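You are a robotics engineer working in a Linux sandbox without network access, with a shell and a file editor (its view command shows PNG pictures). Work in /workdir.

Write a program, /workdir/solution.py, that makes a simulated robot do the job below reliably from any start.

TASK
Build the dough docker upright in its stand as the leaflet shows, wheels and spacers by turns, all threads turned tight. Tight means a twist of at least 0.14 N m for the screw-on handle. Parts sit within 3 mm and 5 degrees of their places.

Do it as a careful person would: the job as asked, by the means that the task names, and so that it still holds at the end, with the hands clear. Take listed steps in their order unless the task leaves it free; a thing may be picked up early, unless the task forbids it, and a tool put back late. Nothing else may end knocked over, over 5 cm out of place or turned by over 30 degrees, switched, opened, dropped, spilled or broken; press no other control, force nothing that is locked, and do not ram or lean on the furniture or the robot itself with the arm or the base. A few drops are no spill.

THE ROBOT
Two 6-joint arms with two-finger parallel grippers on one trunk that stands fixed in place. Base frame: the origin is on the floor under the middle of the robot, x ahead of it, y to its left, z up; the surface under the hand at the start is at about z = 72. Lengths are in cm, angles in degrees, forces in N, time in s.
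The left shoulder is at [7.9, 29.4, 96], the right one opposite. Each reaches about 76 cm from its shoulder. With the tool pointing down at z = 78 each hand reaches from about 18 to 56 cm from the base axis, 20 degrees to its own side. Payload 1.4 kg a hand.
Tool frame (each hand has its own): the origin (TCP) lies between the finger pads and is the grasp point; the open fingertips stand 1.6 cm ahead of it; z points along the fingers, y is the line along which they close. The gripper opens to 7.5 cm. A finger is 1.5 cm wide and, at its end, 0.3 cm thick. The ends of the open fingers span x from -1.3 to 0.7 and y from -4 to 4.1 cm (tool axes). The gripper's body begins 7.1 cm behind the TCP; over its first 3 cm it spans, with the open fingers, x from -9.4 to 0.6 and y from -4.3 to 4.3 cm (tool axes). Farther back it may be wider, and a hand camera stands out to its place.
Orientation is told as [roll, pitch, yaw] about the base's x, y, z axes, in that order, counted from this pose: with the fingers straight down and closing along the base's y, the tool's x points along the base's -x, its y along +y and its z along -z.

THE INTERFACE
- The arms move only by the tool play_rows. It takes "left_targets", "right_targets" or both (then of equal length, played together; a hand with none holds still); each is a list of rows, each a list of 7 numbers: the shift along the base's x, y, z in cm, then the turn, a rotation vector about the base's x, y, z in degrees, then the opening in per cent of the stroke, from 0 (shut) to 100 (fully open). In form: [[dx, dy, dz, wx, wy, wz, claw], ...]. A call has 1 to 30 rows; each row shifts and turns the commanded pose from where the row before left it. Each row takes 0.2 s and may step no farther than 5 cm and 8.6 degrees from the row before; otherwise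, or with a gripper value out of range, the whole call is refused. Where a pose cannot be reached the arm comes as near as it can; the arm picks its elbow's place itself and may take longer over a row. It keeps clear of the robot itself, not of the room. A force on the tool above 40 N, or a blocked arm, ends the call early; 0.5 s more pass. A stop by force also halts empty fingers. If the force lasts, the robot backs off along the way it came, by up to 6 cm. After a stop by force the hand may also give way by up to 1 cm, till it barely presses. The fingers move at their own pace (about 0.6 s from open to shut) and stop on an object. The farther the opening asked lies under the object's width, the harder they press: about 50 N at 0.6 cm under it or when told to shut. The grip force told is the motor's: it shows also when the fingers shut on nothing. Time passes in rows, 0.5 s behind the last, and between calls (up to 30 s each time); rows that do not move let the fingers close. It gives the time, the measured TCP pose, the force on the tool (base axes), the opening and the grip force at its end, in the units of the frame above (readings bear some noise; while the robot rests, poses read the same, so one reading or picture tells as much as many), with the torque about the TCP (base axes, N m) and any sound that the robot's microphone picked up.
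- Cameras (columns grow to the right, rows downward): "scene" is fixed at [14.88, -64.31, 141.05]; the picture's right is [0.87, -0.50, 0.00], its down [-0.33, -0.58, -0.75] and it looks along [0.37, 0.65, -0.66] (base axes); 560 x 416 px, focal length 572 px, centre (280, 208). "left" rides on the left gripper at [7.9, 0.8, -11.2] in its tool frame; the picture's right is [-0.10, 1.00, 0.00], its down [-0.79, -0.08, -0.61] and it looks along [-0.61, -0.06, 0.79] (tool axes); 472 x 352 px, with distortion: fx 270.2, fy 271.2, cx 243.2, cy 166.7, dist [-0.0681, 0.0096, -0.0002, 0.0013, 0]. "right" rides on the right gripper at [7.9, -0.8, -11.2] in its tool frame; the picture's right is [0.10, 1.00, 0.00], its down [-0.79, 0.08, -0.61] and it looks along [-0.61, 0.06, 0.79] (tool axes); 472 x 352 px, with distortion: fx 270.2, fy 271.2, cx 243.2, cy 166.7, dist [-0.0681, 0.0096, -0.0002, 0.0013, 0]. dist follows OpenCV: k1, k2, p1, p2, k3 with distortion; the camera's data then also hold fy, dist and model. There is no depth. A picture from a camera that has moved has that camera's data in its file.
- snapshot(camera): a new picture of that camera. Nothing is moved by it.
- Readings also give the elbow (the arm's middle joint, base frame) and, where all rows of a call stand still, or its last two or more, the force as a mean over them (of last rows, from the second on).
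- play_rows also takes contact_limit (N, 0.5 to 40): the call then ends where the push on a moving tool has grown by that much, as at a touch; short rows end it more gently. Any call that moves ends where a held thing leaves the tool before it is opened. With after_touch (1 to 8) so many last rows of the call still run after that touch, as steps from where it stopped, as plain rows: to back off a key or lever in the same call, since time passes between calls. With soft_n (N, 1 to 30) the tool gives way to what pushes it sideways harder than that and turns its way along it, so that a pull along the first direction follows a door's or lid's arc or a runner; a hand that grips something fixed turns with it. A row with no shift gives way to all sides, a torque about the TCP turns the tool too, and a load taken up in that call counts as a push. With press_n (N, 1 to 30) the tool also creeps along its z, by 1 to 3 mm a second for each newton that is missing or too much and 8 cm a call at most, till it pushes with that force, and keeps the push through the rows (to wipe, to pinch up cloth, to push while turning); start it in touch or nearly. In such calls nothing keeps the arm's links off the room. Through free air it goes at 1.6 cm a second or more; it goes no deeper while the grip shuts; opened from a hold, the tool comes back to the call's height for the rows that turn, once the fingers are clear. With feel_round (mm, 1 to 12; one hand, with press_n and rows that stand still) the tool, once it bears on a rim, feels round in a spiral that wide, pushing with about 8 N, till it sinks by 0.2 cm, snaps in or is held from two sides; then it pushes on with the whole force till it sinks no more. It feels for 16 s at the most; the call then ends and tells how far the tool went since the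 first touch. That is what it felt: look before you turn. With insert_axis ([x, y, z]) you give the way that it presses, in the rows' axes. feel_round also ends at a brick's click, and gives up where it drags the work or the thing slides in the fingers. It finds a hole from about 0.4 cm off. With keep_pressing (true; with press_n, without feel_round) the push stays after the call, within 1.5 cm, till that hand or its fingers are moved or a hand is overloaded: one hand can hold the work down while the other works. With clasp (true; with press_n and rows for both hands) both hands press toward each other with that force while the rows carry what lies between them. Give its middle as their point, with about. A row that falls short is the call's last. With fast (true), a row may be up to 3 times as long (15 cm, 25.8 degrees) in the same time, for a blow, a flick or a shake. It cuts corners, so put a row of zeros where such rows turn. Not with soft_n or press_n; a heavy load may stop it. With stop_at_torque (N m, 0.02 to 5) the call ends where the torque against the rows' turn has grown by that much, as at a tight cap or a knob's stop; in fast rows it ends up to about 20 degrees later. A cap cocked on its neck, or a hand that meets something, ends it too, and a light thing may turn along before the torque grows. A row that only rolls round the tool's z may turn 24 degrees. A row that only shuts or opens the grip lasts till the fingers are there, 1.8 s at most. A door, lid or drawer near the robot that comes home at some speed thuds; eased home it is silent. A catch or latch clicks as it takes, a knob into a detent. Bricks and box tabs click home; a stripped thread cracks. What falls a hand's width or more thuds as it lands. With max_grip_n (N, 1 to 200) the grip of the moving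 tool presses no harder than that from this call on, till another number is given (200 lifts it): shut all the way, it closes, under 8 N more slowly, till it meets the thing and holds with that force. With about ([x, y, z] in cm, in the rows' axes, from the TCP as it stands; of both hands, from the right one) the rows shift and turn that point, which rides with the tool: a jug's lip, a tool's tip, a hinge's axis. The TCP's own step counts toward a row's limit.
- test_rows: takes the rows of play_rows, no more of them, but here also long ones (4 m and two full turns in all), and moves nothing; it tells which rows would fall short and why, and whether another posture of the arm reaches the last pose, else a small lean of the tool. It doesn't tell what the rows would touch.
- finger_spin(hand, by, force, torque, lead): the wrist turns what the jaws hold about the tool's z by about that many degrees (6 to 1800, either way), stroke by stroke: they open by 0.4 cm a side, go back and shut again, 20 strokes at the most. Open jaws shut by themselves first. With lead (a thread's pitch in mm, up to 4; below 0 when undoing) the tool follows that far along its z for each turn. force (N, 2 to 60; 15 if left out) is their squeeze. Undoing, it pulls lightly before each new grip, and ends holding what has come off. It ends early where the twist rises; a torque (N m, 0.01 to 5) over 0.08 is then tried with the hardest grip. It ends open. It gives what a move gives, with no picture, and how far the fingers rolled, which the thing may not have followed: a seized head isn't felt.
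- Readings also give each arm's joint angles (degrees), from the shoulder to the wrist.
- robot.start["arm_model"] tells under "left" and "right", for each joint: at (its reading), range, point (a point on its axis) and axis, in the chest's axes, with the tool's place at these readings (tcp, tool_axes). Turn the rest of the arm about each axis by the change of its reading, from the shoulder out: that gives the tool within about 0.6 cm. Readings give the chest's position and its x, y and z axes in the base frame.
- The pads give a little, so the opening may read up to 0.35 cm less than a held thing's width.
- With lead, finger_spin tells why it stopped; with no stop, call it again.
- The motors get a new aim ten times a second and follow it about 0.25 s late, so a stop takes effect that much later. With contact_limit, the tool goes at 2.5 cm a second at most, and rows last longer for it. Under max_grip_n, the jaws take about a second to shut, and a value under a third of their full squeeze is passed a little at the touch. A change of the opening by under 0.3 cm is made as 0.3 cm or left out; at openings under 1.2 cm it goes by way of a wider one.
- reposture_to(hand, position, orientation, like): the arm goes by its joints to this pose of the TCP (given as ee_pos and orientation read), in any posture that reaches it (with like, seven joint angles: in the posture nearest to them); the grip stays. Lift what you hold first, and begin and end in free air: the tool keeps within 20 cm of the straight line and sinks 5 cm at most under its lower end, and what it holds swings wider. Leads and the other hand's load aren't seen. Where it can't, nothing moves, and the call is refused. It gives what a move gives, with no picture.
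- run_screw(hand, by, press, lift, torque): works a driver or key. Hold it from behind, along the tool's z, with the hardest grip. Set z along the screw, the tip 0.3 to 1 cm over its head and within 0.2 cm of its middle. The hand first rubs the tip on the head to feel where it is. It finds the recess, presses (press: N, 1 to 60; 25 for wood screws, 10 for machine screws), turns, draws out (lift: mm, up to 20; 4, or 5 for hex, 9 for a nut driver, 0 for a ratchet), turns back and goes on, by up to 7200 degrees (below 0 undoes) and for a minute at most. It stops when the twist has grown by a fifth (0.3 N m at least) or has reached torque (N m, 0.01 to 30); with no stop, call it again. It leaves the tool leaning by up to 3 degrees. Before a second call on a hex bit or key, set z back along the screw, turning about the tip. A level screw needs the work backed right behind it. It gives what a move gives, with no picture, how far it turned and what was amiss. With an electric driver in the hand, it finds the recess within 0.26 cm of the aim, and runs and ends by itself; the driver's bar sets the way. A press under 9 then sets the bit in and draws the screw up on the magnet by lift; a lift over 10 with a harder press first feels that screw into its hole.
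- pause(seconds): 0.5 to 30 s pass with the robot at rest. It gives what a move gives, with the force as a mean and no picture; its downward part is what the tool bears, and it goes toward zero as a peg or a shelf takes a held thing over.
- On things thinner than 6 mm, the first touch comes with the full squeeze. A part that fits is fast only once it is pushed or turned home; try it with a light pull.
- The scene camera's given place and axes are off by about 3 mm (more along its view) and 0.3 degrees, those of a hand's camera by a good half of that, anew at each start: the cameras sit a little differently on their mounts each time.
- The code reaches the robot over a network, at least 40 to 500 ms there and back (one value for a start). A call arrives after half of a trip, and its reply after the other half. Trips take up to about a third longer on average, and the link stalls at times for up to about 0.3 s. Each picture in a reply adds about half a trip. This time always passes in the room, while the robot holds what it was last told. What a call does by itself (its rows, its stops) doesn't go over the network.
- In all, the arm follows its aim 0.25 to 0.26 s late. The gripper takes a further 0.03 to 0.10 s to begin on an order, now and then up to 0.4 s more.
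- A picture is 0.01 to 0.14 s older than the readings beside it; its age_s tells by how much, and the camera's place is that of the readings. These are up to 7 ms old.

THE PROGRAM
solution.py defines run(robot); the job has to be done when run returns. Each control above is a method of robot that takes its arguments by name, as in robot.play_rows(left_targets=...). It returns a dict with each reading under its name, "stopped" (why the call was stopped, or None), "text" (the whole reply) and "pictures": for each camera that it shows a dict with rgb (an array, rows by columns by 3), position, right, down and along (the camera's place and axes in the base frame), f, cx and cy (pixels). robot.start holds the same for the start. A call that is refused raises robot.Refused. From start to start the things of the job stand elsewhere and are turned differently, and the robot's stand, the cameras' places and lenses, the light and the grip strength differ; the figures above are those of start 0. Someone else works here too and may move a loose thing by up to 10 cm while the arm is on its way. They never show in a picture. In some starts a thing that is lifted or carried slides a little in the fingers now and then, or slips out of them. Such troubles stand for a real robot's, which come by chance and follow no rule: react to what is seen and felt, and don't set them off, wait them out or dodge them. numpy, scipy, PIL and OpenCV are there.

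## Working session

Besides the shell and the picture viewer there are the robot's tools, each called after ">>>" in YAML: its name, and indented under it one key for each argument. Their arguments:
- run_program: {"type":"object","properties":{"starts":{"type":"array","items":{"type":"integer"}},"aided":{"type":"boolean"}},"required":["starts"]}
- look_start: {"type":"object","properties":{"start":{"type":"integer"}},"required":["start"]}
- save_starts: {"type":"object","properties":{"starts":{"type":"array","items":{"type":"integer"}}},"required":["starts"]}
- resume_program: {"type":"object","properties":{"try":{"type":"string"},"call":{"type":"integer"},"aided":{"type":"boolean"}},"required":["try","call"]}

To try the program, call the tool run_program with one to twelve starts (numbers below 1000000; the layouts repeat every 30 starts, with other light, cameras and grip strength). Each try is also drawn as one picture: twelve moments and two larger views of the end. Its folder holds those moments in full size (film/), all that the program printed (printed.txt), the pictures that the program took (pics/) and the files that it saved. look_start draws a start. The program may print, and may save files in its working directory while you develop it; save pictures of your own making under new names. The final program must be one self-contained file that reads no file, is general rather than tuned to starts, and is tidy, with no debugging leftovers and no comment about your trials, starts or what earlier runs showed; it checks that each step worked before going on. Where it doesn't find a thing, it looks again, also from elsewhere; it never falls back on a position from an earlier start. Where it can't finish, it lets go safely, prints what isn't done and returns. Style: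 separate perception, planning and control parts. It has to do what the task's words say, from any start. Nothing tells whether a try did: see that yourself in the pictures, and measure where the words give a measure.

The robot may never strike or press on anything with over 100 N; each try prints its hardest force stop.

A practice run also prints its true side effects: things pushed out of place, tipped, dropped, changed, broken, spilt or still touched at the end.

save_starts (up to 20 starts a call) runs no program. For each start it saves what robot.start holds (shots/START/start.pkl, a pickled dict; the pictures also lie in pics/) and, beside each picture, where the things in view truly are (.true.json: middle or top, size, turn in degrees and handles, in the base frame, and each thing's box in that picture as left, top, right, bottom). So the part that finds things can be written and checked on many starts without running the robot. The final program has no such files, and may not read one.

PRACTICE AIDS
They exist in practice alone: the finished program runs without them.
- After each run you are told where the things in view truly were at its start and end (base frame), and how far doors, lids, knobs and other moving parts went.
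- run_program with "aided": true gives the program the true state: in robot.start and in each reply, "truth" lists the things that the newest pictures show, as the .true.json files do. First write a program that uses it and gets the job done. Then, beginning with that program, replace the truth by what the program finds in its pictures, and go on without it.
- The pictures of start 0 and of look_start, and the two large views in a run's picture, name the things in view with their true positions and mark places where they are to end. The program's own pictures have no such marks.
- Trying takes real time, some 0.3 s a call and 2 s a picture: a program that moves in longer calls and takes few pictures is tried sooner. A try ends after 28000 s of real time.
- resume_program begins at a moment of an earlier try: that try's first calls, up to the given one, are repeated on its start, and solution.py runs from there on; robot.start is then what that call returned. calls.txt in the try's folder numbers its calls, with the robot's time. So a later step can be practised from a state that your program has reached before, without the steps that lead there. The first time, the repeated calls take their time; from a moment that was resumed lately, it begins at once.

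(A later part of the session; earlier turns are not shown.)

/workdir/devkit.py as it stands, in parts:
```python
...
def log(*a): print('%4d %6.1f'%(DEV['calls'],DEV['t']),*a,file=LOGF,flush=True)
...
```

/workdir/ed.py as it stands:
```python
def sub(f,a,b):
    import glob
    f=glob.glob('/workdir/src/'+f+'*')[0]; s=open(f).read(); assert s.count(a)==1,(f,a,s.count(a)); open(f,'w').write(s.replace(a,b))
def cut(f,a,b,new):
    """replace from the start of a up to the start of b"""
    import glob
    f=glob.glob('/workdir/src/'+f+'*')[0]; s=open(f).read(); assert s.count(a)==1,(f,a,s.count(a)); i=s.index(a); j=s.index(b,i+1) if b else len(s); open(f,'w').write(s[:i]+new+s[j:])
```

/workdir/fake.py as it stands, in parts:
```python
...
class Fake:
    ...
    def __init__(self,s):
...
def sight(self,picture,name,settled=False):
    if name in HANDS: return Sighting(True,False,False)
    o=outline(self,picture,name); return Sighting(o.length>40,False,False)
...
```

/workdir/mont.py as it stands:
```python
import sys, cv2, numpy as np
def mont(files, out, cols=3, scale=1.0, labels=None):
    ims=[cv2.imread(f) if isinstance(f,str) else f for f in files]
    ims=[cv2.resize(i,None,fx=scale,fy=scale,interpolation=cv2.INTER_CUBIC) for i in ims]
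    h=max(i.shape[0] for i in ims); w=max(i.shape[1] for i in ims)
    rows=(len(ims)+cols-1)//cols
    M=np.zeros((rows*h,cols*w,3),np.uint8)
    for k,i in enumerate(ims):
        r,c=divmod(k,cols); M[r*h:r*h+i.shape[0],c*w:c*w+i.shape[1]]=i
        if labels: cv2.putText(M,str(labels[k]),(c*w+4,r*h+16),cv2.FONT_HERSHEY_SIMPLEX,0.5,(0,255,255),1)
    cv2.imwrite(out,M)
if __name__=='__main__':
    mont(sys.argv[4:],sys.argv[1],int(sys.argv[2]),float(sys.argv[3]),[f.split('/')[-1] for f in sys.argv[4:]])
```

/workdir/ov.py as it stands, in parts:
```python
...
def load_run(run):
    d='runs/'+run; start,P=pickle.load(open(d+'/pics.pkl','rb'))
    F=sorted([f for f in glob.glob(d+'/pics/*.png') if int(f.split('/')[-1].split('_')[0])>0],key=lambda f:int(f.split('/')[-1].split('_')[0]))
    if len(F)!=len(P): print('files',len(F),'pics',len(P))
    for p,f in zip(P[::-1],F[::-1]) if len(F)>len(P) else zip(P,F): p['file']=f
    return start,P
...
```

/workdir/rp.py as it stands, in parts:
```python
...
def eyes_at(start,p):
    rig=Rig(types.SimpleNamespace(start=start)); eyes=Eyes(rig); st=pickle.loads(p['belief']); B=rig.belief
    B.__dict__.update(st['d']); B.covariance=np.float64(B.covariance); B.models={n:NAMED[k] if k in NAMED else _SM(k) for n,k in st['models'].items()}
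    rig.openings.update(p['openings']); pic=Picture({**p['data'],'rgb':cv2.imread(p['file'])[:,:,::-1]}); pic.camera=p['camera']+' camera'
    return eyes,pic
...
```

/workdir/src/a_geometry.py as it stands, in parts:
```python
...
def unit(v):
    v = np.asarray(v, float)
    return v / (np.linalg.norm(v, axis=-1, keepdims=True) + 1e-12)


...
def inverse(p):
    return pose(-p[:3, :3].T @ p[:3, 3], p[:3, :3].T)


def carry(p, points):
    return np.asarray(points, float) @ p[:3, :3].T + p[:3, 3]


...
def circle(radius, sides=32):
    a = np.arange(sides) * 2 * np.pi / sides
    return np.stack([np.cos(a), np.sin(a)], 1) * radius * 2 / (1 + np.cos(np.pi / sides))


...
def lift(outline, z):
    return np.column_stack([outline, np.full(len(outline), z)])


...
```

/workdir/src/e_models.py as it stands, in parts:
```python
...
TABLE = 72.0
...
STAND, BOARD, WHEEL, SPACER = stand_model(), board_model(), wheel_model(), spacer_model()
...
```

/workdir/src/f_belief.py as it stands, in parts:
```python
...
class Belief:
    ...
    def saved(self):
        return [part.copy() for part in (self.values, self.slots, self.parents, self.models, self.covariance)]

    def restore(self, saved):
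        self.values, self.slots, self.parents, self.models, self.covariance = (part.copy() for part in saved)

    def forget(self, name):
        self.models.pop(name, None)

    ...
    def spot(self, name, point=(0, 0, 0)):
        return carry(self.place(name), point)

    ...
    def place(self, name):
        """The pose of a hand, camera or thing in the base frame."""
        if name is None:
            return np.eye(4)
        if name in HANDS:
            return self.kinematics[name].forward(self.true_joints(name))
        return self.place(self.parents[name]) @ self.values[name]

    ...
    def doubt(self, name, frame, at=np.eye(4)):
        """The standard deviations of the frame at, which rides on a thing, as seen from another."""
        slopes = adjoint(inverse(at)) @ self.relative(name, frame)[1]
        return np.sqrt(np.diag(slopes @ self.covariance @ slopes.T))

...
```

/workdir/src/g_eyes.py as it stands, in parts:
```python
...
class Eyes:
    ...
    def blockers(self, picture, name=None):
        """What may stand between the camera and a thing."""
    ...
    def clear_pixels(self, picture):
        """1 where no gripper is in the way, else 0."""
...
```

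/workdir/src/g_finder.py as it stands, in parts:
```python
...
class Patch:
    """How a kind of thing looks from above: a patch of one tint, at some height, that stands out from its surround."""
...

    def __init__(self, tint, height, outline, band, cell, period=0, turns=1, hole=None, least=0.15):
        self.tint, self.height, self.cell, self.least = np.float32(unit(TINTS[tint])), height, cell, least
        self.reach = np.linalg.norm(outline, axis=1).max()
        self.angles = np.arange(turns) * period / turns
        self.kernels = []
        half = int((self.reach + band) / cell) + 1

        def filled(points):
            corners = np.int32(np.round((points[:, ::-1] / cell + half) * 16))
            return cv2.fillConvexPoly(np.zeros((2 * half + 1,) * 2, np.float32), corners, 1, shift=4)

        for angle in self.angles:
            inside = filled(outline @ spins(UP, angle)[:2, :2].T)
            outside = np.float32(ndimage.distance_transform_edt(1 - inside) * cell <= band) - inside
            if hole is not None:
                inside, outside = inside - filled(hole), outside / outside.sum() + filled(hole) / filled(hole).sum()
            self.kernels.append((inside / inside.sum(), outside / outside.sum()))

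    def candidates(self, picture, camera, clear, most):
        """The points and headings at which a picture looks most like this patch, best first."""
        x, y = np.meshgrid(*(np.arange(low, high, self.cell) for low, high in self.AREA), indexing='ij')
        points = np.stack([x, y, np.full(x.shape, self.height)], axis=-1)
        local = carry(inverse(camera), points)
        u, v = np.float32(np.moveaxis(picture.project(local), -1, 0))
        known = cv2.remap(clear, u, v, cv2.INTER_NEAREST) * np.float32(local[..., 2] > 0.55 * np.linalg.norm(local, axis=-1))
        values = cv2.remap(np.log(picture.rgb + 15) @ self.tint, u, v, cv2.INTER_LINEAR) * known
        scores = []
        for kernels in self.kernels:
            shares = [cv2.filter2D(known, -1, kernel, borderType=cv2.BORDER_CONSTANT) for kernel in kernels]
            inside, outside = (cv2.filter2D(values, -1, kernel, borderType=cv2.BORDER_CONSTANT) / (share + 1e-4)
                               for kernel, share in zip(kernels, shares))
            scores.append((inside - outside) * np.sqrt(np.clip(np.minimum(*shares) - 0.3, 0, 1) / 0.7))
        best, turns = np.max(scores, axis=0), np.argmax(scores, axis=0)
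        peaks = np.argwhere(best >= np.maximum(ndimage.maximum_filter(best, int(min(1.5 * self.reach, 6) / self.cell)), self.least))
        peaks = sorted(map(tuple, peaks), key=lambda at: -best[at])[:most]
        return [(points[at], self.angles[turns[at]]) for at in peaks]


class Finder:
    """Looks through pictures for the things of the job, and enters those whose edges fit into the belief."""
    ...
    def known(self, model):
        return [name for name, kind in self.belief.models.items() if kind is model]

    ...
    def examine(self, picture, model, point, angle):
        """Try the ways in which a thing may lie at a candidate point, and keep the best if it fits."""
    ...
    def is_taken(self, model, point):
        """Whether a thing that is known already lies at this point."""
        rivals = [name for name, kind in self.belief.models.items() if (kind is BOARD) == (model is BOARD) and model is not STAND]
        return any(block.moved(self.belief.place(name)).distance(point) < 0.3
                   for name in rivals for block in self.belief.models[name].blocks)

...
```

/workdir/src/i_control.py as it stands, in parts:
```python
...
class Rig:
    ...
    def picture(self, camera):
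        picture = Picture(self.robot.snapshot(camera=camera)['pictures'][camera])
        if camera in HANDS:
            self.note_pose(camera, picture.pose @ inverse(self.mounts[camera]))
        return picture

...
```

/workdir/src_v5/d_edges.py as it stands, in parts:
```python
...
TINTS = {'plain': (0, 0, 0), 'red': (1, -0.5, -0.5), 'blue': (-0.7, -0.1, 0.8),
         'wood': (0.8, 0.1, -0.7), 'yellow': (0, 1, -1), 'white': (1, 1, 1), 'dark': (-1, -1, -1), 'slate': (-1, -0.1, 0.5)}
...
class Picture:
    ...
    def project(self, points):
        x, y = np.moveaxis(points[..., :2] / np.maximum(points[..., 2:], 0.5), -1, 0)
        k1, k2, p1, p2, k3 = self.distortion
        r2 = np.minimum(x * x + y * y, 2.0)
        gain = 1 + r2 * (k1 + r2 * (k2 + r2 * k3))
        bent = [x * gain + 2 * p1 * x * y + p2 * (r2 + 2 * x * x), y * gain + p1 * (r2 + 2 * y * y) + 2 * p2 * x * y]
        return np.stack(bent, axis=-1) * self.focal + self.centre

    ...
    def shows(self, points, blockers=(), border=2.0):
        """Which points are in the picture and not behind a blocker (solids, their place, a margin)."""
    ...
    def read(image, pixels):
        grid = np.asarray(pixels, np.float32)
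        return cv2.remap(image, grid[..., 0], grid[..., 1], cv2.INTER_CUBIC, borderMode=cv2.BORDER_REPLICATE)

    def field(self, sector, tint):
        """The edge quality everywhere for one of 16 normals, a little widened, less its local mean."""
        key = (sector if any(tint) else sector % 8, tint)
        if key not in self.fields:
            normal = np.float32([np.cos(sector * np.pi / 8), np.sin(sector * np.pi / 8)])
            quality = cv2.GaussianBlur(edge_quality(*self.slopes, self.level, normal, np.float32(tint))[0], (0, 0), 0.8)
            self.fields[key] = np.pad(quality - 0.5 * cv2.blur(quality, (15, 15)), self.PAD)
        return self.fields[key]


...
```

```bash
cd /workdir && cat devkit.py rp.py he.py kn.py ed.py mk.sh build.py; ls runs/ | tail -12; ls runs/029*; df -h . | tail -1
```

```text
# ---------------------------------------------------------------- development kit
import io,pickle,sys,time,base64,zlib,traceback
np.set_printoptions(precision=2,suppress=True,linewidth=220)
LOGF=open('log.txt','w'); PICS=[]; DEV=dict(calls=0,truth=None,t=0,pic=None)
def log(*a): print('%4d %6.1f'%(DEV['calls'],DEV['t']),*a,file=LOGF,flush=True)
_print=print
def say(*a): _print('[%d]'%DEV['calls'],*a); log('SAY',*a)
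class Tap:
    def __init__(self,robot): self.robot,self.start,self.Refused=robot,robot.start,robot.Refused
    def __getattr__(self,name):
        def call(**k):
            r=getattr(self.robot,name)(**k); DEV['calls']+=1; DEV['t']=r.get('time_s',DEV['t'])
            if r.get('truth'): DEV['truth']=r['truth'] if isinstance(r['truth'],list) else r['truth']['things']
            if name=='snapshot': DEV['pic']=r['pictures'][k['camera']]
            for l in r['text'].split('\n'):
                if name!='snapshot' and l.strip() and not l.startswith(('left_','right_','chest','time_s','left joints','right joints','truth')):
                    (log if 'torque grew' in l else say)('TEXT',l[:200])
            return r
        return call
def after(cls,name,fn):
    f=getattr(cls,name)
    def g(self,*a,**k):
        r=f(self,*a,**k); fn(self,r,*a,**k); return r
    setattr(cls,name,g)
def before(cls,name,fn):
    f=getattr(cls,name)
    def g(self,*a,**k):
        fn(self,*a,**k); return f(self,*a,**k)
    setattr(cls,name,g)
NAMED={'STAND':STAND,'BOARD':BOARD,'WHEEL':WHEEL,'SPACER':SPACER,'SPINDLE':SPINDLE,'HANDLE':HANDLE,'HOLDER':HOLDER,'PEG':PEG}
def plain(B):
    return dict(d={k:v for k,v in B.__dict__.items() if k not in('kinematics','models')},
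        models={n:next((k for k,v in NAMED.items() if v is m),None) or sum(s.material in('red',None) for s in m.shape.solids) for n,m in B.models.items()})
def unplain(B,st):
    B.__dict__.update(st['d']); B.models={n:NAMED[k] if k in NAMED else spindle_model(k) for n,k in st['models'].items()}
def _snap(self,picture,camera):
    picture.n=DEV['calls']; picture.marks=[]; st=plain(self.belief); st['d']['covariance']=np.float32(st['d']['covariance'])
    data={k:v for k,v in DEV['pic'].items() if k!='rgb'}
    PICS.append(dict(n=picture.n,camera=camera,data=data,openings=dict(self.rig.openings),belief=pickle.dumps(st),marks=picture.marks,truth=DEV['truth']))
after(Eyes,'snap',_snap)
LAST=[]
after(Eyes,'match',lambda self,m,*a:LAST.append(m))
before(Eyes,'sight',lambda *a,**k:LAST.clear())
def _sight(self,s,picture,name,**k):
    m=max(LAST,key=lambda m:m.score)
    if m.outline.length>=25:
        log('   see',picture.camera[:-7],name,'ok' if s.seen else 'GONE' if s.gone else 'NO','/'.join('%.2f'%x.support for x in LAST),'len %d share %.2f surp %.0f'%(m.outline.length,m.outline.share,m.surprise),m.nudge)
        picture.marks.append((name,np.float16(m.outline.pixels),s.seen))
after(Eyes,'sight',_sight)
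after(Finder,'examine',lambda self,score,picture,model,point,angle:score>.45 and log('   find',model.kind,point,'%.2f'%score,'ok' if score>=self.SURE[model] else 'NO'))
def _follow(self,r,hand,postures,**k):
    if len(postures):
        e=self.belief.place(hand)[:3,3]-self.kinematics[hand].forward(np.reshape(postures,(-1,6))[-1])[:3,3]
        log('  go',sys._getframe(2).f_code.co_name,hand,self.belief.spot(hand),'miss',e,'F',np.array(self.reading[hand+'_contact_force']),'Tz',self.reading[hand+'_wrist_torque'][2],'w',self.openings[hand])
after(Rig,'follow',_follow)
after(Rig,'grip',lambda self,r,hand,w:log('  grip',hand,r,self.openings[hand]))
after(Mover,'visit',lambda self,r,hand,*a:r or log('  NOVISIT',hand,sys._getframe(2).f_code.co_name))
def true_of(word):
    return ' '.join('%s y%d t%d'%(x['centre'],x['yaw'],x['tilt']) for x in DEV['truth'] or () if x['name'].endswith(word))
before(Picker,'pick',lambda self,g,seat:log('PICK',g.name,g.hand,'cost %.2f'%g.cost,self.belief.spot(g.name),'slope %.0f'%angle_between(UP,self.belief.place(g.name)[:3,2]),'tilt %.0f'%angle_between(-UP,g.hold[:3,2]),'relay'*(not seat)))
after(Picker,'pick',lambda self,g,*a:log('HELD',g.name,nudge_of(self.belief.values[g.name]@g.hold),self.belief.joint_error(g.hand)))
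after(Fitting,'watch',lambda self,r,*a,**k:log(' OFF',sys._getframe(2).f_code.co_name,self.offset(),'tilt %.1f'%angle_between(self.planner.entry(self.seat)[:3,2],(self.belief.place(self.hand)@self.foot())[:3,2]),
    'yaw %.1f'%wrap(heading(self.belief.relative(self.name,self.seat.base)[0][:3,0]),90),self.belief.doubt(self.name,self.seat.base,self.seat.foot)[:3]))
for cls,name in((Scout,'survey'),(Scout,'views'),(Picker,'lay_down'),(Fitting,'present'),(Fitting,'engage'),(Job,'fell_into_place'),(Job,'shows'),(Screwing,'undo'),(Screwing,'creep')):
    before(cls,name,lambda self,*a,name=name:log(name.upper(),*[getattr(x,'kind',x) for x in a if isinstance(x,(str,Model))]))
after(Screwing,'tighten',lambda self,r,*a:log('TIGHTEN',r,self.strokes))
after(Scout,'survey',lambda self,r:log('MISSING',{m.kind:self.finder.missing(m) for m in Finder.COUNT if self.finder.missing(m)}))
def save(job,model):
    r=job.rig; name=lambda m:next(k for k,v in NAMED.items() if v is m)
    st=dict(B=plain(job.belief),rig={k:getattr(r,k) for k in('aim','openings','claw','sag','bands','mounts','grips')},start=DEV['start'],calls=DEV['calls'],count=job.count,parts=len(job.parts),
        wanted={name(m):n for m,n in job.finder.wanted.items()},failed=job.planner.failed_grasps)
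    pickle.dump(st,open('state_%d.pkl'%DEV['calls'],'wb')); log('STEP',model.kind,job.count)
before(Job,'persist',save)
_Job=Job
def Job(robot):
    if not STATE:
        DEV['start']={k:v for k,v in robot.start.items() if k!='truth'}; DEV['start']['pictures']={c:{**d,'rgb':np.zeros((4,4,3))} for c,d in robot.start['pictures'].items()}
        return _Job(robot)
    now=robot.start; DEV['start']=robot.start=STATE['start']; DEV['calls']=STATE['calls']; job=_Job(robot); r=job.rig; robot.start=now
    for k,v in STATE['rig'].items(): getattr(r,k).update(v)
    unplain(job.belief,STATE['B']); job.count=STATE['count']; job.parts=job.parts[-STATE['parts']:]
    job.finder.wanted={NAMED[k]:n for k,n in STATE['wanted'].items()}; job.planner.failed_grasps=STATE['failed']; job.planner.keep_out=job.scout.far_wall()
    return job
_run=run
def run(robot):
    global print
    print=lambda *a,**k:_print(*a,**k) if k else say(*a)
    try: _run(Tap(robot))
    except Exception: say(traceback.format_exc()[-900:])
    finally: pickle.dump((DEV['start'],PICS),open('pics.pkl','wb')); say('END t',DEV['t'],'cpu %.0f'%time.process_time())
"""replay helpers: eyes_at(run,p) gives (eyes,picture) with the belief as it was before that picture"""
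exec(open('ov.py').read().split("if __name__")[0])
import types
NAMED={'STAND':STAND,'BOARD':BOARD,'WHEEL':WHEEL,'SPACER':SPACER,'SPINDLE':SPINDLE,'HANDLE':HANDLE,'HOLDER':HOLDER,'PEG':PEG}
_SM=functools.lru_cache(None)(spindle_model)
def eyes_at(start,p):
    rig=Rig(types.SimpleNamespace(start=start)); eyes=Eyes(rig); st=pickle.loads(p['belief']); B=rig.belief
    B.__dict__.update(st['d']); B.covariance=np.float64(B.covariance); B.models={n:NAMED[k] if k in NAMED else _SM(k) for n,k in st['models'].items()}
    rig.openings.update(p['openings']); pic=Picture({**p['data'],'rgb':cv2.imread(p['file'])[:,:,::-1]}); pic.camera=p['camera']+' camera'
    return eyes,pic
def true_in(p,word): return [x for x in p['truth'] or () if x['name'].endswith(word)]
exec(open('rp.py').read())
for run in sorted(sum([glob.glob('runs/'+a) for a in sys.argv[1:]],[])):
    run=run[5:]; start,P=load_run(run); out=[]
    for p in P:
        st=pickle.loads(p['belief'])
        if 'handle' not in st['models'] or st['d']['parents']['handle'] or not any(m[0]=='handle' for m in p['marks']): continue
        eyes,pic=eyes_at(start,p); F=Finder(eyes); eyes.sight(pic,'stand')
        d=np.linalg.norm(eyes.belief.spot('handle')-eyes.belief.spot(pic.camera))
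        a,b=F.check_ends(pic)
        if a==a and b==b: out.append('%d@%d %.2f/%.2f%s'%(p['n'],d,a,b,'!!' if b>max(a,.6)+.06 else ''))
    print(run,' '.join(out))
exec(open('rp.py').read())
for f in sys.argv[1:]:
    st=pickle.load(open(f,'rb')); rig=Rig(types.SimpleNamespace(start=st['start'])); B=rig.belief
    B.__dict__.update(st['B']['d']); B.models={n:NAMED[k] if k in NAMED else _SM(k) for n,k in st['B']['models'].items()}
    print(f); P=Planner(B,rig.openings)
    for n,m in B.models.items():
        print('  ',n,B.spot(n),'slope %.0f'%angle_between(UP,B.place(n)[:3,2]), [[(g.hand,round(g.cost,1)) for g in P.grasps(n,s)[:1]] for s in (SEATS[m],None)] if m in (WHEEL,SPACER,HANDLE) else '')
def sub(f,a,b):
    import glob
    f=glob.glob('/workdir/src/'+f+'*')[0]; s=open(f).read(); assert s.count(a)==1,(f,a,s.count(a)); open(f,'w').write(s.replace(a,b))
def cut(f,a,b,new):
    """replace from the start of a up to the start of b"""
    import glob
    f=glob.glob('/workdir/src/'+f+'*')[0]; s=open(f).read(); assert s.count(a)==1,(f,a,s.count(a)); i=s.index(a); j=s.index(b,i+1) if b else len(s); open(f,'w').write(s[:i]+new+s[j:])
#!/bin/sh
# usage: mk.sh [state.pkl] [extra.py] -> solution.py = sources + devkit
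cd /workdir; (cat src/*.py devkit.py
if [ -n "$1" ]; then python3 -c "import base64,zlib,sys;print('STATE=pickle.loads(zlib.decompress(base64.b64decode(%r)))'%base64.b64encode(zlib.compress(open('$1','rb').read())))"; else echo STATE=None; fi
if [ -n "$2" ]; then cat $2; fi) > solution.py; python3 -c "import ast;ast.parse(open('solution.py').read())"
import glob
def source(): return ''.join(open(f).read() for f in sorted(glob.glob('/workdir/src/*.py')))
if __name__=='__main__':
    open('/workdir/solution.py','w').write(source()); open('/workdir/lib.py','w').write(source())
027_start96
027_start98
027_start99
028_start0
029_start123
029_start126
029_start128
029_start129
029_start134
029_start135
029_start140
029_start147
runs/029_start123:
calls.txt
film
film.png
log.txt
pics
pics.pkl
printed.txt
solution.py
state_120.pkl
state_153.pkl
state_187.pkl
state_245.pkl
state_283.pkl
state_30.pkl
state_320.pkl
state_361.pkl
state_421.pkl
state_458.pkl
state_69.pkl

runs/029_start126:
calls.txt
film
film.png
log.txt
pics
pics.pkl
printed.txt
solution.py
state_109.pkl
state_153.pkl
state_198.pkl
state_234.pkl
state_298.pkl
state_30.pkl
state_342.pkl
state_382.pkl
state_442.pkl
state_475.pkl
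state_70.pkl

runs/029_start128:
calls.txt
film
film.png
log.txt
pics
pics.pkl
printed.txt
solution.py
state_105.pkl
state_156.pkl
state_198.pkl
state_247.pkl
state_283.pkl
state_30.pkl
state_322.pkl
state_367.pkl
state_420.pkl
state_453.pkl
state_69.pkl

runs/029_start129:
calls.txt
film
film.png
log.txt
pics
pics.pkl
printed.txt
solution.py
state_110.pkl
state_147.pkl
state_189.pkl
state_229.pkl
state_272.pkl
state_30.pkl
state_317.pkl
state_361.pkl
state_412.pkl
state_452.pkl
state_70.pkl

runs/029_start134:
calls.txt
film
film.png
log.txt
pics
pics.pkl
printed.txt
solution.py
state_111.pkl
state_150.pkl
state_195.pkl
state_242.pkl
state_30.pkl
state_304.pkl
state_361.pkl
state_401.pkl
state_456.pkl
state_525.pkl
state_68.pkl

runs/029_start135:
calls.txt
film
film.png
log.txt
pics
pics.pkl
printed.txt
solution.py
state_108.pkl
state_148.pkl
state_189.pkl
state_235.pkl
state_288.pkl
state_30.pkl
state_332.pkl
state_379.pkl
state_441.pkl
state_481.pkl
state_67.pkl

runs/029_start140:
calls.txt
film
film.png
log.txt
pics
pics.pkl
printed.txt
solution.py
state_181.pkl
state_226.pkl
state_289.pkl
state_30.pkl
state_325.pkl
state_362.pkl
state_400.pkl
state_467.pkl
state_507.pkl
state_73.pkl

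runs/029_start147:
calls.txt
film
film.png
log.txt
pics
pics.pkl
printed.txt
solution.py
state_138.pkl
state_182.pkl
state_219.pkl
state_258.pkl
state_290.pkl
state_30.pkl
state_340.pkl
state_375.pkl
state_414.pkl
state_464.pkl
state_69.pkl
/dev/vda        252G  5.0G   77G   7% /
```

```bash
cd /workdir && cat ov.py; cat sm.py; python3 ov.py 029_start140 511 528 534; ls shots | wc -l; ls shots | head -50 | tr '\n' ' '
```

```text
"""ov.py run call... : overlays of the pictures taken at these calls -> v/a.png"""
exec(open('dbg.py').read())
import sys,glob
def load_run(run):
    d='runs/'+run; start,P=pickle.load(open(d+'/pics.pkl','rb'))
    F=sorted([f for f in glob.glob(d+'/pics/*.png') if int(f.split('/')[-1].split('_')[0])>0],key=lambda f:int(f.split('/')[-1].split('_')[0]))
    if len(F)!=len(P): print('files',len(F),'pics',len(P))
    for p,f in zip(P[::-1],F[::-1]) if len(F)>len(P) else zip(P,F): p['file']=f
    return start,P
def rgb_of(run,p): return cv2.imread(p['file'])
if __name__=='__main__':
    run=sys.argv[1]; start,P=load_run(run); P={p['n']:p for p in P}; ims=[]; args=sys.argv[2:]; crop='c' in args; raw='r' in args
    for n in [int(a) for a in args if a.isdigit()]:
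        p=P[n]; sc=4 if crop else 1.35; im=cv2.resize(rgb_of(run,p),None,fx=sc,fy=sc,interpolation=cv2.INTER_CUBIC)
        for name,px,ok in [] if raw else p['marks']:
            for u in np.float32(px): cv2.circle(im,tuple(np.round(((u+.5)*sc-.5)*16).astype(int)),10 if crop else 5,(0,255,0) if ok else (0,0,255),-1,cv2.LINE_AA,4)
        if crop:
            c=np.float32(p['marks'][-1][1]).mean(0) if 'f' not in args else np.float32(p['marks'][0][1]).mean(0); im=cv2.getRectSubPix(im,(640,480),tuple(float(v) for v in c*sc))
        ims.append(im)
    mont(ims,'v/a.png',2,1,[a for a in args if a.isdigit()])
"""sm.py run... : one line per step"""
import sys,re,glob
for d in [d for a in sys.argv[1:] for d in sorted(glob.glob(f'runs/{a}'))]:
    L=open(d+'/log.txt').read().split('\n'); print('==',d)
    idx=[i for i,l in enumerate(L) if ' STEP ' in l]+[len(L)-2]
    for a,b in zip(idx,idx[1:]):
        S=L[a:b]; c=lambda w:sum(w in l for l in S); n=lambda l:int(l.split()[0]); t=lambda l:float(l.split()[1])
        ev=[]; prev=''
        for l in S:
            if ' OFF ' in l:
                v=re.search(r'\[(.*?)\]',l).group(1).split(); v=' '.join('%.2f'%float(x) for x in v)
                if 'OFF engage' in l and 'OFF align' in prev[0]: ev.append('(%s > %s)'%(prev[1],v))
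                prev=(l,v)
        pk=[l.split('PICK')[1].split() for l in S if 'PICK' in l]
        print('%4d %-9s calls %3d t %3.0f trims %3d push %d'%(n(S[0]),' '.join(S[0].split()[3:]),n(L[b])-n(S[0]),t(L[b])-t(S[0]),c('go trim'),c('OFF push')),','.join(p[2 if p[1].isdigit() else 1][0]+p[p.index('tilt')+1] for p in pk),' '.join(ev)[:170])
        for l in S:
            if ' SAY ' in l or 'NOVISIT' in l: print('       ',l[:150])
30
0 1 10 11 12 13 14 15 16 17 18 19 2 20 21 22 23 24 25 26 27 28 29 3 4 5 6 7 8 9 
```

View /workdir/v/a.png

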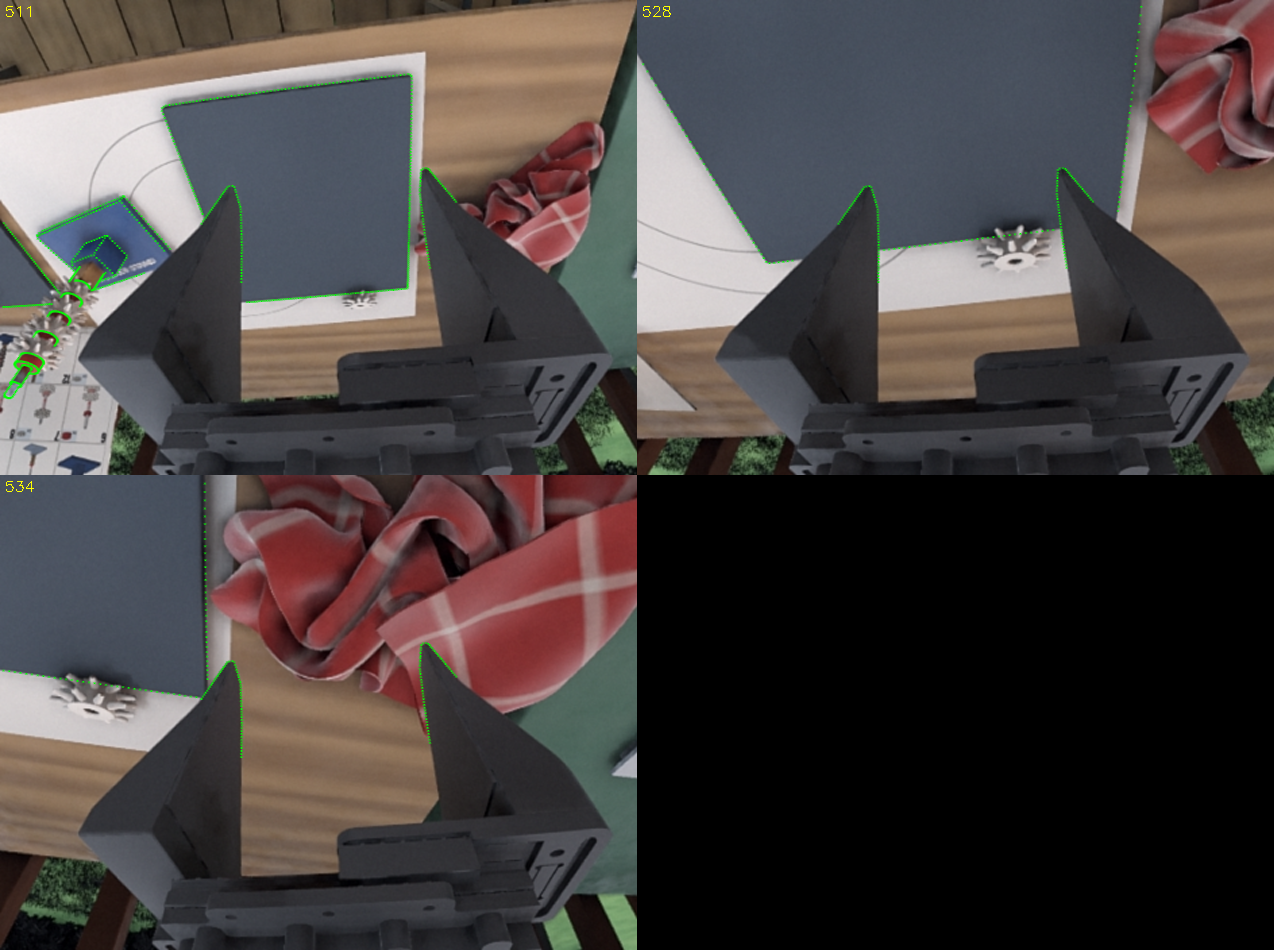

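```bash
cd /workdir && cp -r src src_v6 && cat dbg.py && python3 - <<'E'
from ed import *
cut('g_finder','    def __init__(self, tint, height, outline','        self.reach =','''    def __init__(self, tint, height, outline, band, cell, period=0, turns=1, hole=None, least=0.15):
        self.tint, self.height, self.cell, self.least = tint, height, cell, least
''')
sub('g_finder',"values = cv2.remap(np.log(picture.rgb + 15) @ self.tint, u, v, cv2.INTER_LINEAR) * known","values = cv2.remap(picture.tinted(self.tint) if self.tint else picture.rough(), u, v, cv2.INTER_LINEAR) * known")
sub('d_edges','''    def field(self, sector, tint):''','''    def tinted(self, material):
        """How much each pixel has of a material's tint."""
        return np.log(self.rgb + 15) @ np.float32(unit(TINTS[material]))

    def rough(self):
        """How much edges of different directions crowd round each pixel."""
        return np.sqrt(np.abs(cv2.cornerMinEigenVal(np.log(self.rgb.mean(2) + 15), 7))) * 10

    def field(self, sector, tint):''')
E
cat > ro.py <<'E'
exec(open('rp.py').read())
R=Patch(None,TABLE+2.0,circle(2.5),1.5,0.2,least=0.05)
def cands(P,pic,eyes,most=8):
    return P.candidates(pic,eyes.belief.place(pic.camera),eyes.clear_pixels(pic),most)
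run=sys.argv[1]; start,P=load_run(run); ims=[]
for p in P:
    if str(p['n']) not in sys.argv[2:]: continue
    eyes,pic=eyes_at(start,p); eyes.sight(pic,'stand')
    im=cv2.imread(p['file']); r=np.uint8(np.clip(pic.rough()*255,0,255)); r=cv2.cvtColor(r,cv2.COLOR_GRAY2BGR)
    print(p['n'],[x['centre'] for x in p['truth'] if 'wheel' in x['name']])
    for k,(pt,a) in enumerate(cands(R,pic,eyes)):
        u=pic.project(carry(inverse(eyes.belief.place(pic.camera)),pt)); cv2.putText(im,str(k),tuple(int(v) for v in u),0,.5,(0,255,0),1); print('  ',k,pt)
    ims+=[im,r]
mont(ims,'v/a.png',2,1.2)
E
python3 ro.py 029_start140 511 528 534
```

```text
import build; exec(compile(build.source(),'lib','exec'))
import pickle, json, time
from mont import mont
np.set_printoptions(precision=2,suppress=True,linewidth=200)
def overlay(pic,outs,scale=3,crop=True,size=None,pad=12,gamma=1.0):
    im=cv2.resize((255*(pic.rgb[:,:,::-1]/255)**gamma).astype(np.uint8),None,fx=scale,fy=scale,interpolation=cv2.INTER_CUBIC)
    P=[o.pixels for o in outs if len(o.pixels)]
    for px in P:
        for u in px: cv2.circle(im,tuple(np.round(((u+.5)*scale-.5)*16).astype(int)),12,(0,255,0),-1,cv2.LINE_AA,4)
    if crop and P:
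        a=np.vstack(P); c=(a.min(0)+a.max(0))/2; s=(a.max(0)-a.min(0)).max()/2+pad
        im=cv2.getRectSubPix(im,(int(2*s*scale),)*2,tuple(float(v) for v in c*scale))
    if size: im=cv2.resize(im,(size,int(size*im.shape[0]/im.shape[1])),interpolation=cv2.INTER_AREA)
    return im
def truth_of(s):
    T={}
    for c in ['scene','left','right']:
        for t in json.load(open(f'/workdir/shots/{s%30}/pics/000_{c}.true.json'))['things']:
            T[(t['name'],tuple(t['centre']))]=t
    o={}
    for (n,c),t in T.items(): o.setdefault(n,[]).append(t)
    return o
def start_of(s): return pickle.load(open(f'/workdir/shots/{s}/start.pkl','rb'))
def read_pose(r,h): return pose(r[h+'_ee_pos'],Rotation.from_euler('xyz',r[h+'_orientation'],degrees=True).as_matrix()@FINGERS_DOWN)
511 [[47.9, -5.4, 87.1], [47.8, -5.4, 84.3], [62.4, 29.9, 73.6], [47.8, -5.4, 81.5], [47.8, -5.4, 89.8], [45.5, 24.0, 72.5]]
   0 [62.  30.2 74. ]
   1 [ 56.4 -16.6  74. ]
   2 [ 66.2 -26.   74. ]
   3 [ 61.4 -20.2  74. ]
   4 [ 54. -12.  74.]
   5 [44.2 50.6 74. ]
   6 [44.2 58.8 74. ]
   7 [50.2 51.8 74. ]
528 [[47.9, -5.4, 87.1], [47.8, -5.4, 84.3], [62.4, 29.9, 73.6], [47.8, -5.4, 81.5], [47.8, -5.4, 89.8], [45.5, 24.0, 72.5]]
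   0 [62.  30.2 74. ]
   1 [55.6 45.4 74. ]
   2 [50.4 41.  74. ]
   3 [52.  43.6 74. ]
   4 [52.8 38.  74. ]
   5 [60.8 13.2 74. ]
   6 [60.6 21.2 74. ]
534 [[47.9, -5.4, 87.1], [47.8, -5.4, 84.3], [62.4, 29.9, 73.6], [47.8, -5.4, 81.5], [47.8, -5.4, 89.8], [45.5, 24.0, 72.5]]
   0 [62.2 30.6 74. ]
   1 [48.2 50.8 74. ]
   2 [56.  43.8 74. ]
   3 [56.2 47.6 74. ]
   4 [56.4 49.8 74. ]
   5 [47.6 46.8 74. ]
   6 [52.8 40.  74. ]
   7 [58.4 58.6 74. ]
```

View /workdir/v/a.png

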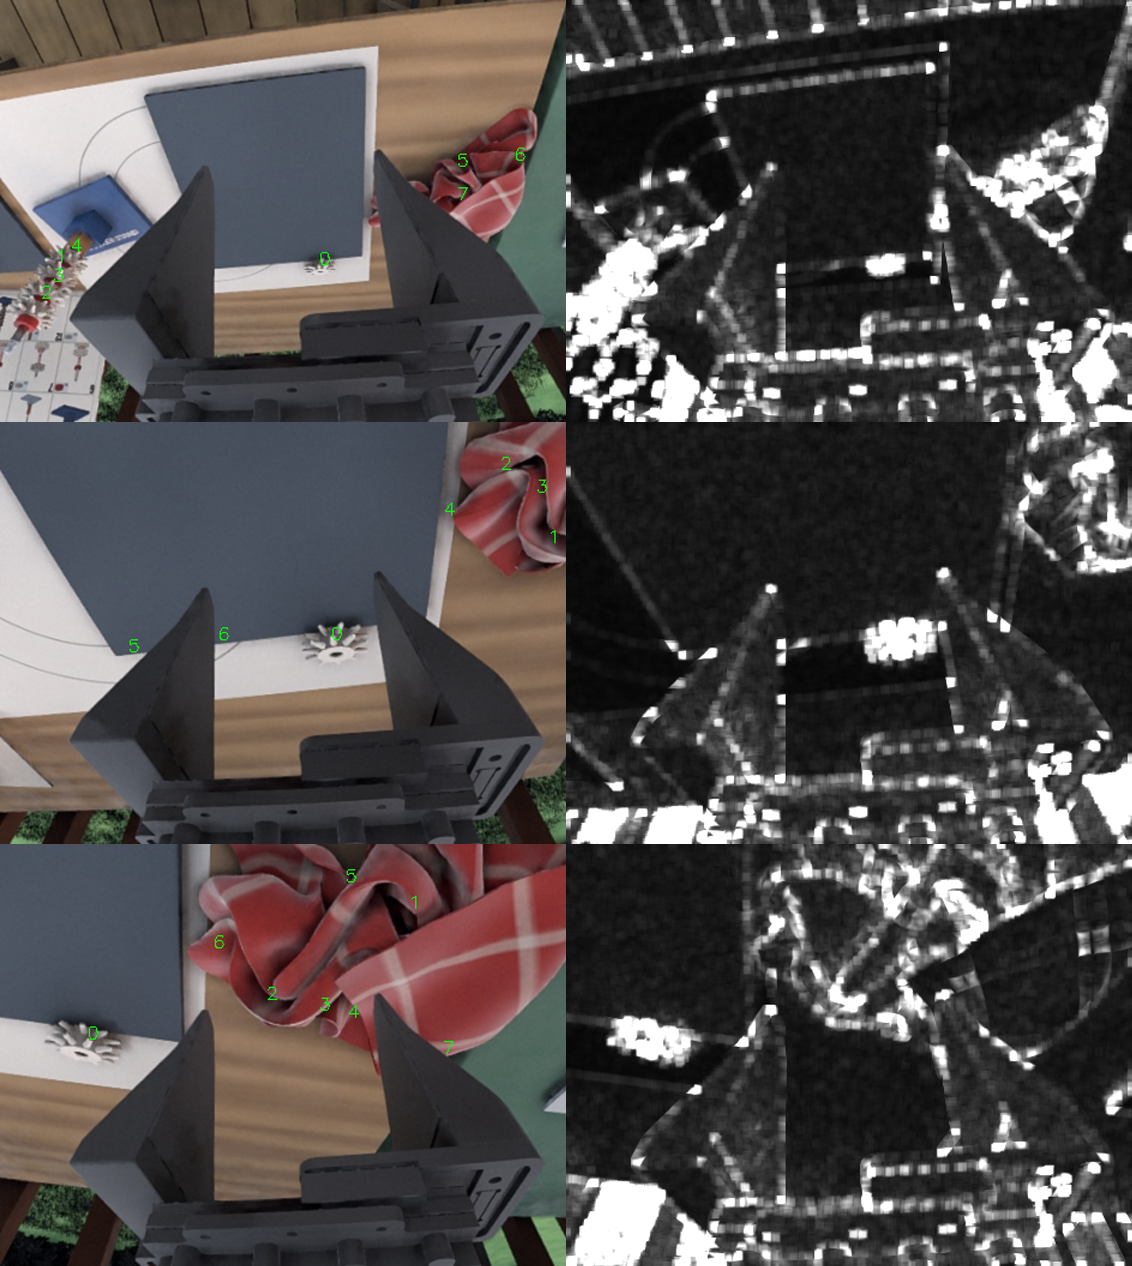

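```bash
cd /workdir && cat > ro2.py <<'E'
exec(open('rp.py').read())
PS={'white':Finder.PATCHES[WHEEL],'rough':Patch(None,TABLE+2.0,circle(2.5),1.5,0.2,least=0.05)}
import collections
tot=collections.Counter(); fs={k:[] for k in PS}; dist={k:[] for k in PS}; sc={k:[] for k in PS}
for run in sorted(sum([glob.glob('runs/'+a) for a in sys.argv[1:]],[])):
    run=run[5:]; start,P=load_run(run)
    for p in P:
        if p['n']>30 or p['camera']=='scene': continue
        eyes,pic=eyes_at(start,p); B=eyes.belief
        if 'stand' not in B.models: continue
        if not eyes.sight(pic,'stand').seen and B.doubt(pic.camera,'stand')[3:].max()>1.2: continue
        cam=B.place(pic.camera); clear=eyes.clear_pixels(pic); W=[np.array(x['centre']) for x in p['truth'] if 'wheel' in x['name']]
        C={k:[c[0] for c in v.candidates(pic,cam,clear,8)] for k,v in PS.items()}
        for w in W:
            ring=lift(circle(2.7,8),0)+w; loc=carry(inverse(cam),ring)
            if pic.shows(loc,eyes.blockers(pic)[:2]).mean()<.99: continue
            tot['n']+=1; hit={}
            for k in PS:
                d=[np.linalg.norm((c-w)[:2]) for c in C[k]]
                hit[k]=len(d) and min(d)<1.5; tot[k]+=hit[k]
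                if hit[k]: dist[k].append(min(d))
            if not all(hit.values()): print(run,p['n'],w,'d %.0f'%np.linalg.norm(w-cam[:3,3]),hit)
print(tot,{k:np.percentile(v,[50,90,99]) for k,v in dist.items()})
E
time python3 ro2.py '029_*' '027_*' '025_*' | tail -60
```

```text
029_start128 17 [39.3 31.2 73.9] d 44 {'white': np.True_, 'rough': np.False_}
029_start128 17 [45.8 21.2 73.9] d 48 {'white': np.True_, 'rough': np.False_}
029_start128 17 [35.8 29.2 72.5] d 43 {'white': np.False_, 'rough': np.False_}
029_start128 19 [35.8 29.2 72.5] d 42 {'white': np.False_, 'rough': np.False_}
029_start128 24 [29.  14.5 73.6] d 37 {'white': np.False_, 'rough': np.True_}
029_start128 24 [35.8 29.2 72.5] d 36 {'white': np.False_, 'rough': np.False_}
029_start129 17 [30.9 20.9 73.9] d 41 {'white': np.True_, 'rough': np.False_}
029_start129 17 [26.1 30.1 73.9] d 39 {'white': np.True_, 'rough': np.False_}
029_start129 17 [42.  28.4 73.9] d 45 {'white': np.True_, 'rough': np.False_}
029_start129 17 [40.5 19.4 73.6] d 46 {'white': np.True_, 'rough': np.False_}
029_start129 17 [35.  34.  72.5] d 43 {'white': np.False_, 'rough': np.False_}
029_start129 19 [30.9 20.9 73.9] d 41 {'white': np.True_, 'rough': np.False_}
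029_start129 19 [48.5 39.2 73.9] d 48 {'white': np.True_, 'rough': np.False_}
029_start129 19 [40.5 19.4 73.6] d 45 {'white': np.True_, 'rough': np.False_}
029_start129 19 [35.  34.  72.5] d 42 {'white': np.False_, 'rough': np.False_}
029_start129 22 [40.5 19.4 73.6] d 27 {'white': np.True_, 'rough': np.False_}
029_start129 24 [30.9 20.9 73.9] d 35 {'white': np.True_, 'rough': np.False_}
029_start129 24 [48.5 39.2 73.9] d 41 {'white': np.True_, 'rough': np.False_}
029_start129 24 [42.  28.4 73.9] d 37 {'white': np.True_, 'rough': np.False_}
029_start129 24 [40.5 19.4 73.6] d 39 {'white': np.True_, 'rough': np.False_}
029_start129 24 [35.  34.  72.5] d 35 {'white': np.False_, 'rough': np.False_}
029_start134 15 [45.  21.1 73.9] d 46 {'white': np.False_, 'rough': np.False_}
029_start134 17 [45.  21.1 73.9] d 48 {'white': np.True_, 'rough': np.False_}
029_start134 17 [35.5 29.  72.5] d 43 {'white': np.False_, 'rough': np.False_}
029_start134 19 [52.5 39.5 73.6] d 51 {'white': np.False_, 'rough': np.True_}
029_start134 19 [35.5 29.  72.5] d 42 {'white': np.False_, 'rough': np.False_}
029_start134 24 [35.5 29.  72.5] d 36 {'white': np.True_, 'rough': np.False_}
029_start134 27 [25.5 29.9 73.9] d 53 {'white': np.True_, 'rough': np.False_}
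029_start135 10 [44.2  9.7 73.6] d 62 {'white': np.True_, 'rough': np.False_}
029_start135 15 [30.   9.1 73.5] d 42 {'white': np.True_, 'rough': np.False_}
029_start135 15 [45.8 32.9 73.9] d 49 {'white': np.False_, 'rough': np.False_}
029_start135 15 [38.  26.1 73.9] d 44 {'white': np.False_, 'rough': np.False_}
029_start135 15 [44.2  9.7 73.6] d 48 {'white': np.False_, 'rough': np.False_}
029_start135 15 [34.6 24.  72.5] d 43 {'white': np.False_, 'rough': np.False_}
029_start135 17 [30.   9.1 73.5] d 45 {'white': np.False_, 'rough': np.False_}
029_start135 17 [45.8 32.9 73.9] d 47 {'white': np.True_, 'rough': np.False_}
029_start135 17 [34.6 24.  72.5] d 43 {'white': np.False_, 'rough': np.False_}
029_start135 19 [44.2  9.7 73.6] d 51 {'white': np.False_, 'rough': np.False_}
029_start135 19 [34.6 24.  72.5] d 42 {'white': np.False_, 'rough': np.False_}
029_start135 24 [30.   9.1 73.5] d 39 {'white': np.True_, 'rough': np.False_}
029_start135 24 [34.6 24.  72.5] d 37 {'white': np.False_, 'rough': np.False_}
029_start140 10 [49.1 10.  73.7] d 63 {'white': np.True_, 'rough': np.False_}
029_start140 15 [62.4 29.9 73.6] d 58 {'white': np.False_, 'rough': np.True_}
029_start140 15 [49.  21.1 73.9] d 48 {'white': np.True_, 'rough': np.False_}
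029_start140 15 [45.5 24.  72.5] d 47 {'white': np.False_, 'rough': np.False_}
029_start140 17 [62.4 29.9 73.6] d 58 {'white': np.False_, 'rough': np.True_}
029_start140 17 [49.  21.1 73.9] d 50 {'white': np.True_, 'rough': np.False_}
029_start140 17 [45.5 24.  72.5] d 48 {'white': np.False_, 'rough': np.False_}
029_start140 19 [62.4 29.9 73.6] d 57 {'white': np.False_, 'rough': np.True_}
029_start140 19 [49.1 10.  73.7] d 53 {'white': np.False_, 'rough': np.True_}
029_start140 24 [45.5 24.  72.5] d 35 {'white': np.False_, 'rough': np.False_}
029_start140 27 [37.1  9.1 73.5] d 33 {'white': np.True_, 'rough': np.False_}
029_start140 27 [45.5 24.  72.5] d 48 {'white': np.False_, 'rough': np.False_}
029_start147 15 [51.5 30.9 73.9] d 51 {'white': np.True_, 'rough': np.False_}
029_start147 15 [38.4 21.5 72.5] d 44 {'white': np.False_, 'rough': np.False_}
029_start147 17 [38.4 21.5 72.5] d 46 {'white': np.False_, 'rough': np.False_}
029_start147 19 [38.4 21.5 72.5] d 45 {'white': np.False_, 'rough': np.False_}
029_start147 24 [38.4 21.5 72.5] d 37 {'white': np.False_, 'rough': np.False_}
029_start147 27 [28.5 14.6 73.9] d 42 {'white': np.True_, 'rough': np.False_}
Counter({'n': 445, 'white': np.int64(277), 'rough': np.int64(246)}) {'white': array([0.81, 1.28, 1.47]), 'rough': array([0.86, 1.39, 1.46])}
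real	0m53.868s
user	0m50.787s
sys	0m2.561s
```

```bash
cd /workdir && cat > ro3.py <<'E'
exec(open('rp.py').read())
R=Patch(None,TABLE+2.0,circle(2.5),1.5,0.2,least=0.05)
good=[];bad=[]
for run in sorted(sum([glob.glob('runs/'+a) for a in sys.argv[1:]],[])):
    run=run[5:]; start,P=load_run(run)
    for p in P:
        if p['camera']=='scene' and p['n']>30 or sum('board' in m[0] for m in p['marks'])==0: continue
        if p['n']>30 and p['n']%3: continue
        eyes,pic=eyes_at(start,p); B=eyes.belief; F=Finder(eyes)
        if 'stand' not in B.models: continue
        if not eyes.sight(pic,'stand').seen and B.doubt(pic.camera,'stand')[3:].max()>1.2: continue
        for n in F.known(BOARD): eyes.sight(pic,n)
        for n in F.known(WHEEL): B.forget(n)
        cam=B.place(pic.camera); clear=eyes.clear_pixels(pic); W=np.array([x['centre'] for x in p['truth'] if x['name'].endswith('wheel')])
        for k,(c,a) in enumerate(R.candidates(pic,cam,clear,3)):
            if F.is_taken(WHEEL,c): continue
            sv=B.saved(); F.SURE={WHEEL:0}
            try: s=F.examine(pic,WHEEL,c,a)
            except Exception as e: s=0
            got=B.spot(F.known(WHEEL)[0]) if F.known(WHEEL) else c; B.restore(sv)
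            d=np.linalg.norm((W-got)[:,:2],axis=1).min() if len(W) else 99
            (good if d<1.5 else bad).append(s)
            if d>=1.5 and s>.52: print(run,p['n'],k,got,'%.2f'%s,'d %.1f'%d,'cam %.0f'%np.linalg.norm(got-cam[:3,3]),flush=True)
print('good',len(good),np.percentile(good,[5,25,50,75])); print('bad',len(bad),np.percentile(bad,[50,90,99,100]))
E
(time timeout 560 python3 ro3.py '029_start12*' > /tmp/a1.txt 2>&1) 2>/dev/null & (timeout 560 python3 ro3.py '029_start1[34]*' > /tmp/a2.txt 2>&1); wait; tail -30 /tmp/a1.txt /tmp/a2.txt 2>/dev/null || (tail -n 30 /tmp/a1.txt; tail -n 30 /tmp/a2.txt)
```

```text
029_start126 15 0 [44.48 27.13 73.9 ] 0.80 d 2.0 cam 47
029_start126 15 1 [42.77  8.79 73.9 ] 0.77 d 1.6 cam 47
029_start126 15 2 [36.01 22.18 73.9 ] 0.77 d 1.8 cam 42
029_start126 17 0 [43.99 27.27 73.9 ] 0.77 d 2.5 cam 46
029_start126 17 1 [35.54 22.24 73.9 ] 0.75 d 2.3 cam 42
029_start126 17 2 [23.54  9.21 73.9 ] 0.78 d 1.9 cam 43
029_start126 19 0 [35.48 22.22 73.9 ] 0.76 d 2.3 cam 42
029_start126 19 1 [43.95 27.24 73.9 ] 0.77 d 2.5 cam 45
029_start126 19 2 [42.3   8.98 73.9 ] 0.74 d 2.1 cam 50
029_start126 24 0 [26.39 18.25 73.9 ] 0.74 d 2.2 cam 34
029_start126 24 1 [35.5  22.23 73.9 ] 0.78 d 2.3 cam 37
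029_start126 24 2 [23.5   9.17 73.9 ] 0.78 d 2.0 cam 36
029_start126 27 0 [23.51  9.36 73.9 ] 0.58 d 2.0 cam 40
029_start129 72 0 [47.58 40.48 73.89] 0.60 d 1.6 cam 18
good 47 [0.32 0.61 0.69 0.72]
bad 96 [0.17 0.75 0.78 0.8 ]
029_start134 15 0 [46.58 21.34 73.71] 0.77 d 1.6 cam 47
029_start134 15 2 [37.08 31.6  73.73] 0.79 d 1.6 cam 44
029_start135 10 0 [42.26 10.8  73.65] 0.66 d 2.2 cam 61
029_start135 15 0 [36.4  26.99 73.6 ] 0.76 d 1.8 cam 43
029_start135 15 1 [42.88 10.59 73.43] 0.63 d 1.6 cam 47
029_start135 15 2 [44.15 34.06 73.38] 0.78 d 2.0 cam 49
good 93 [0.25 0.48 0.64 0.75]
bad 227 [0.18 0.27 0.77 0.79]
```

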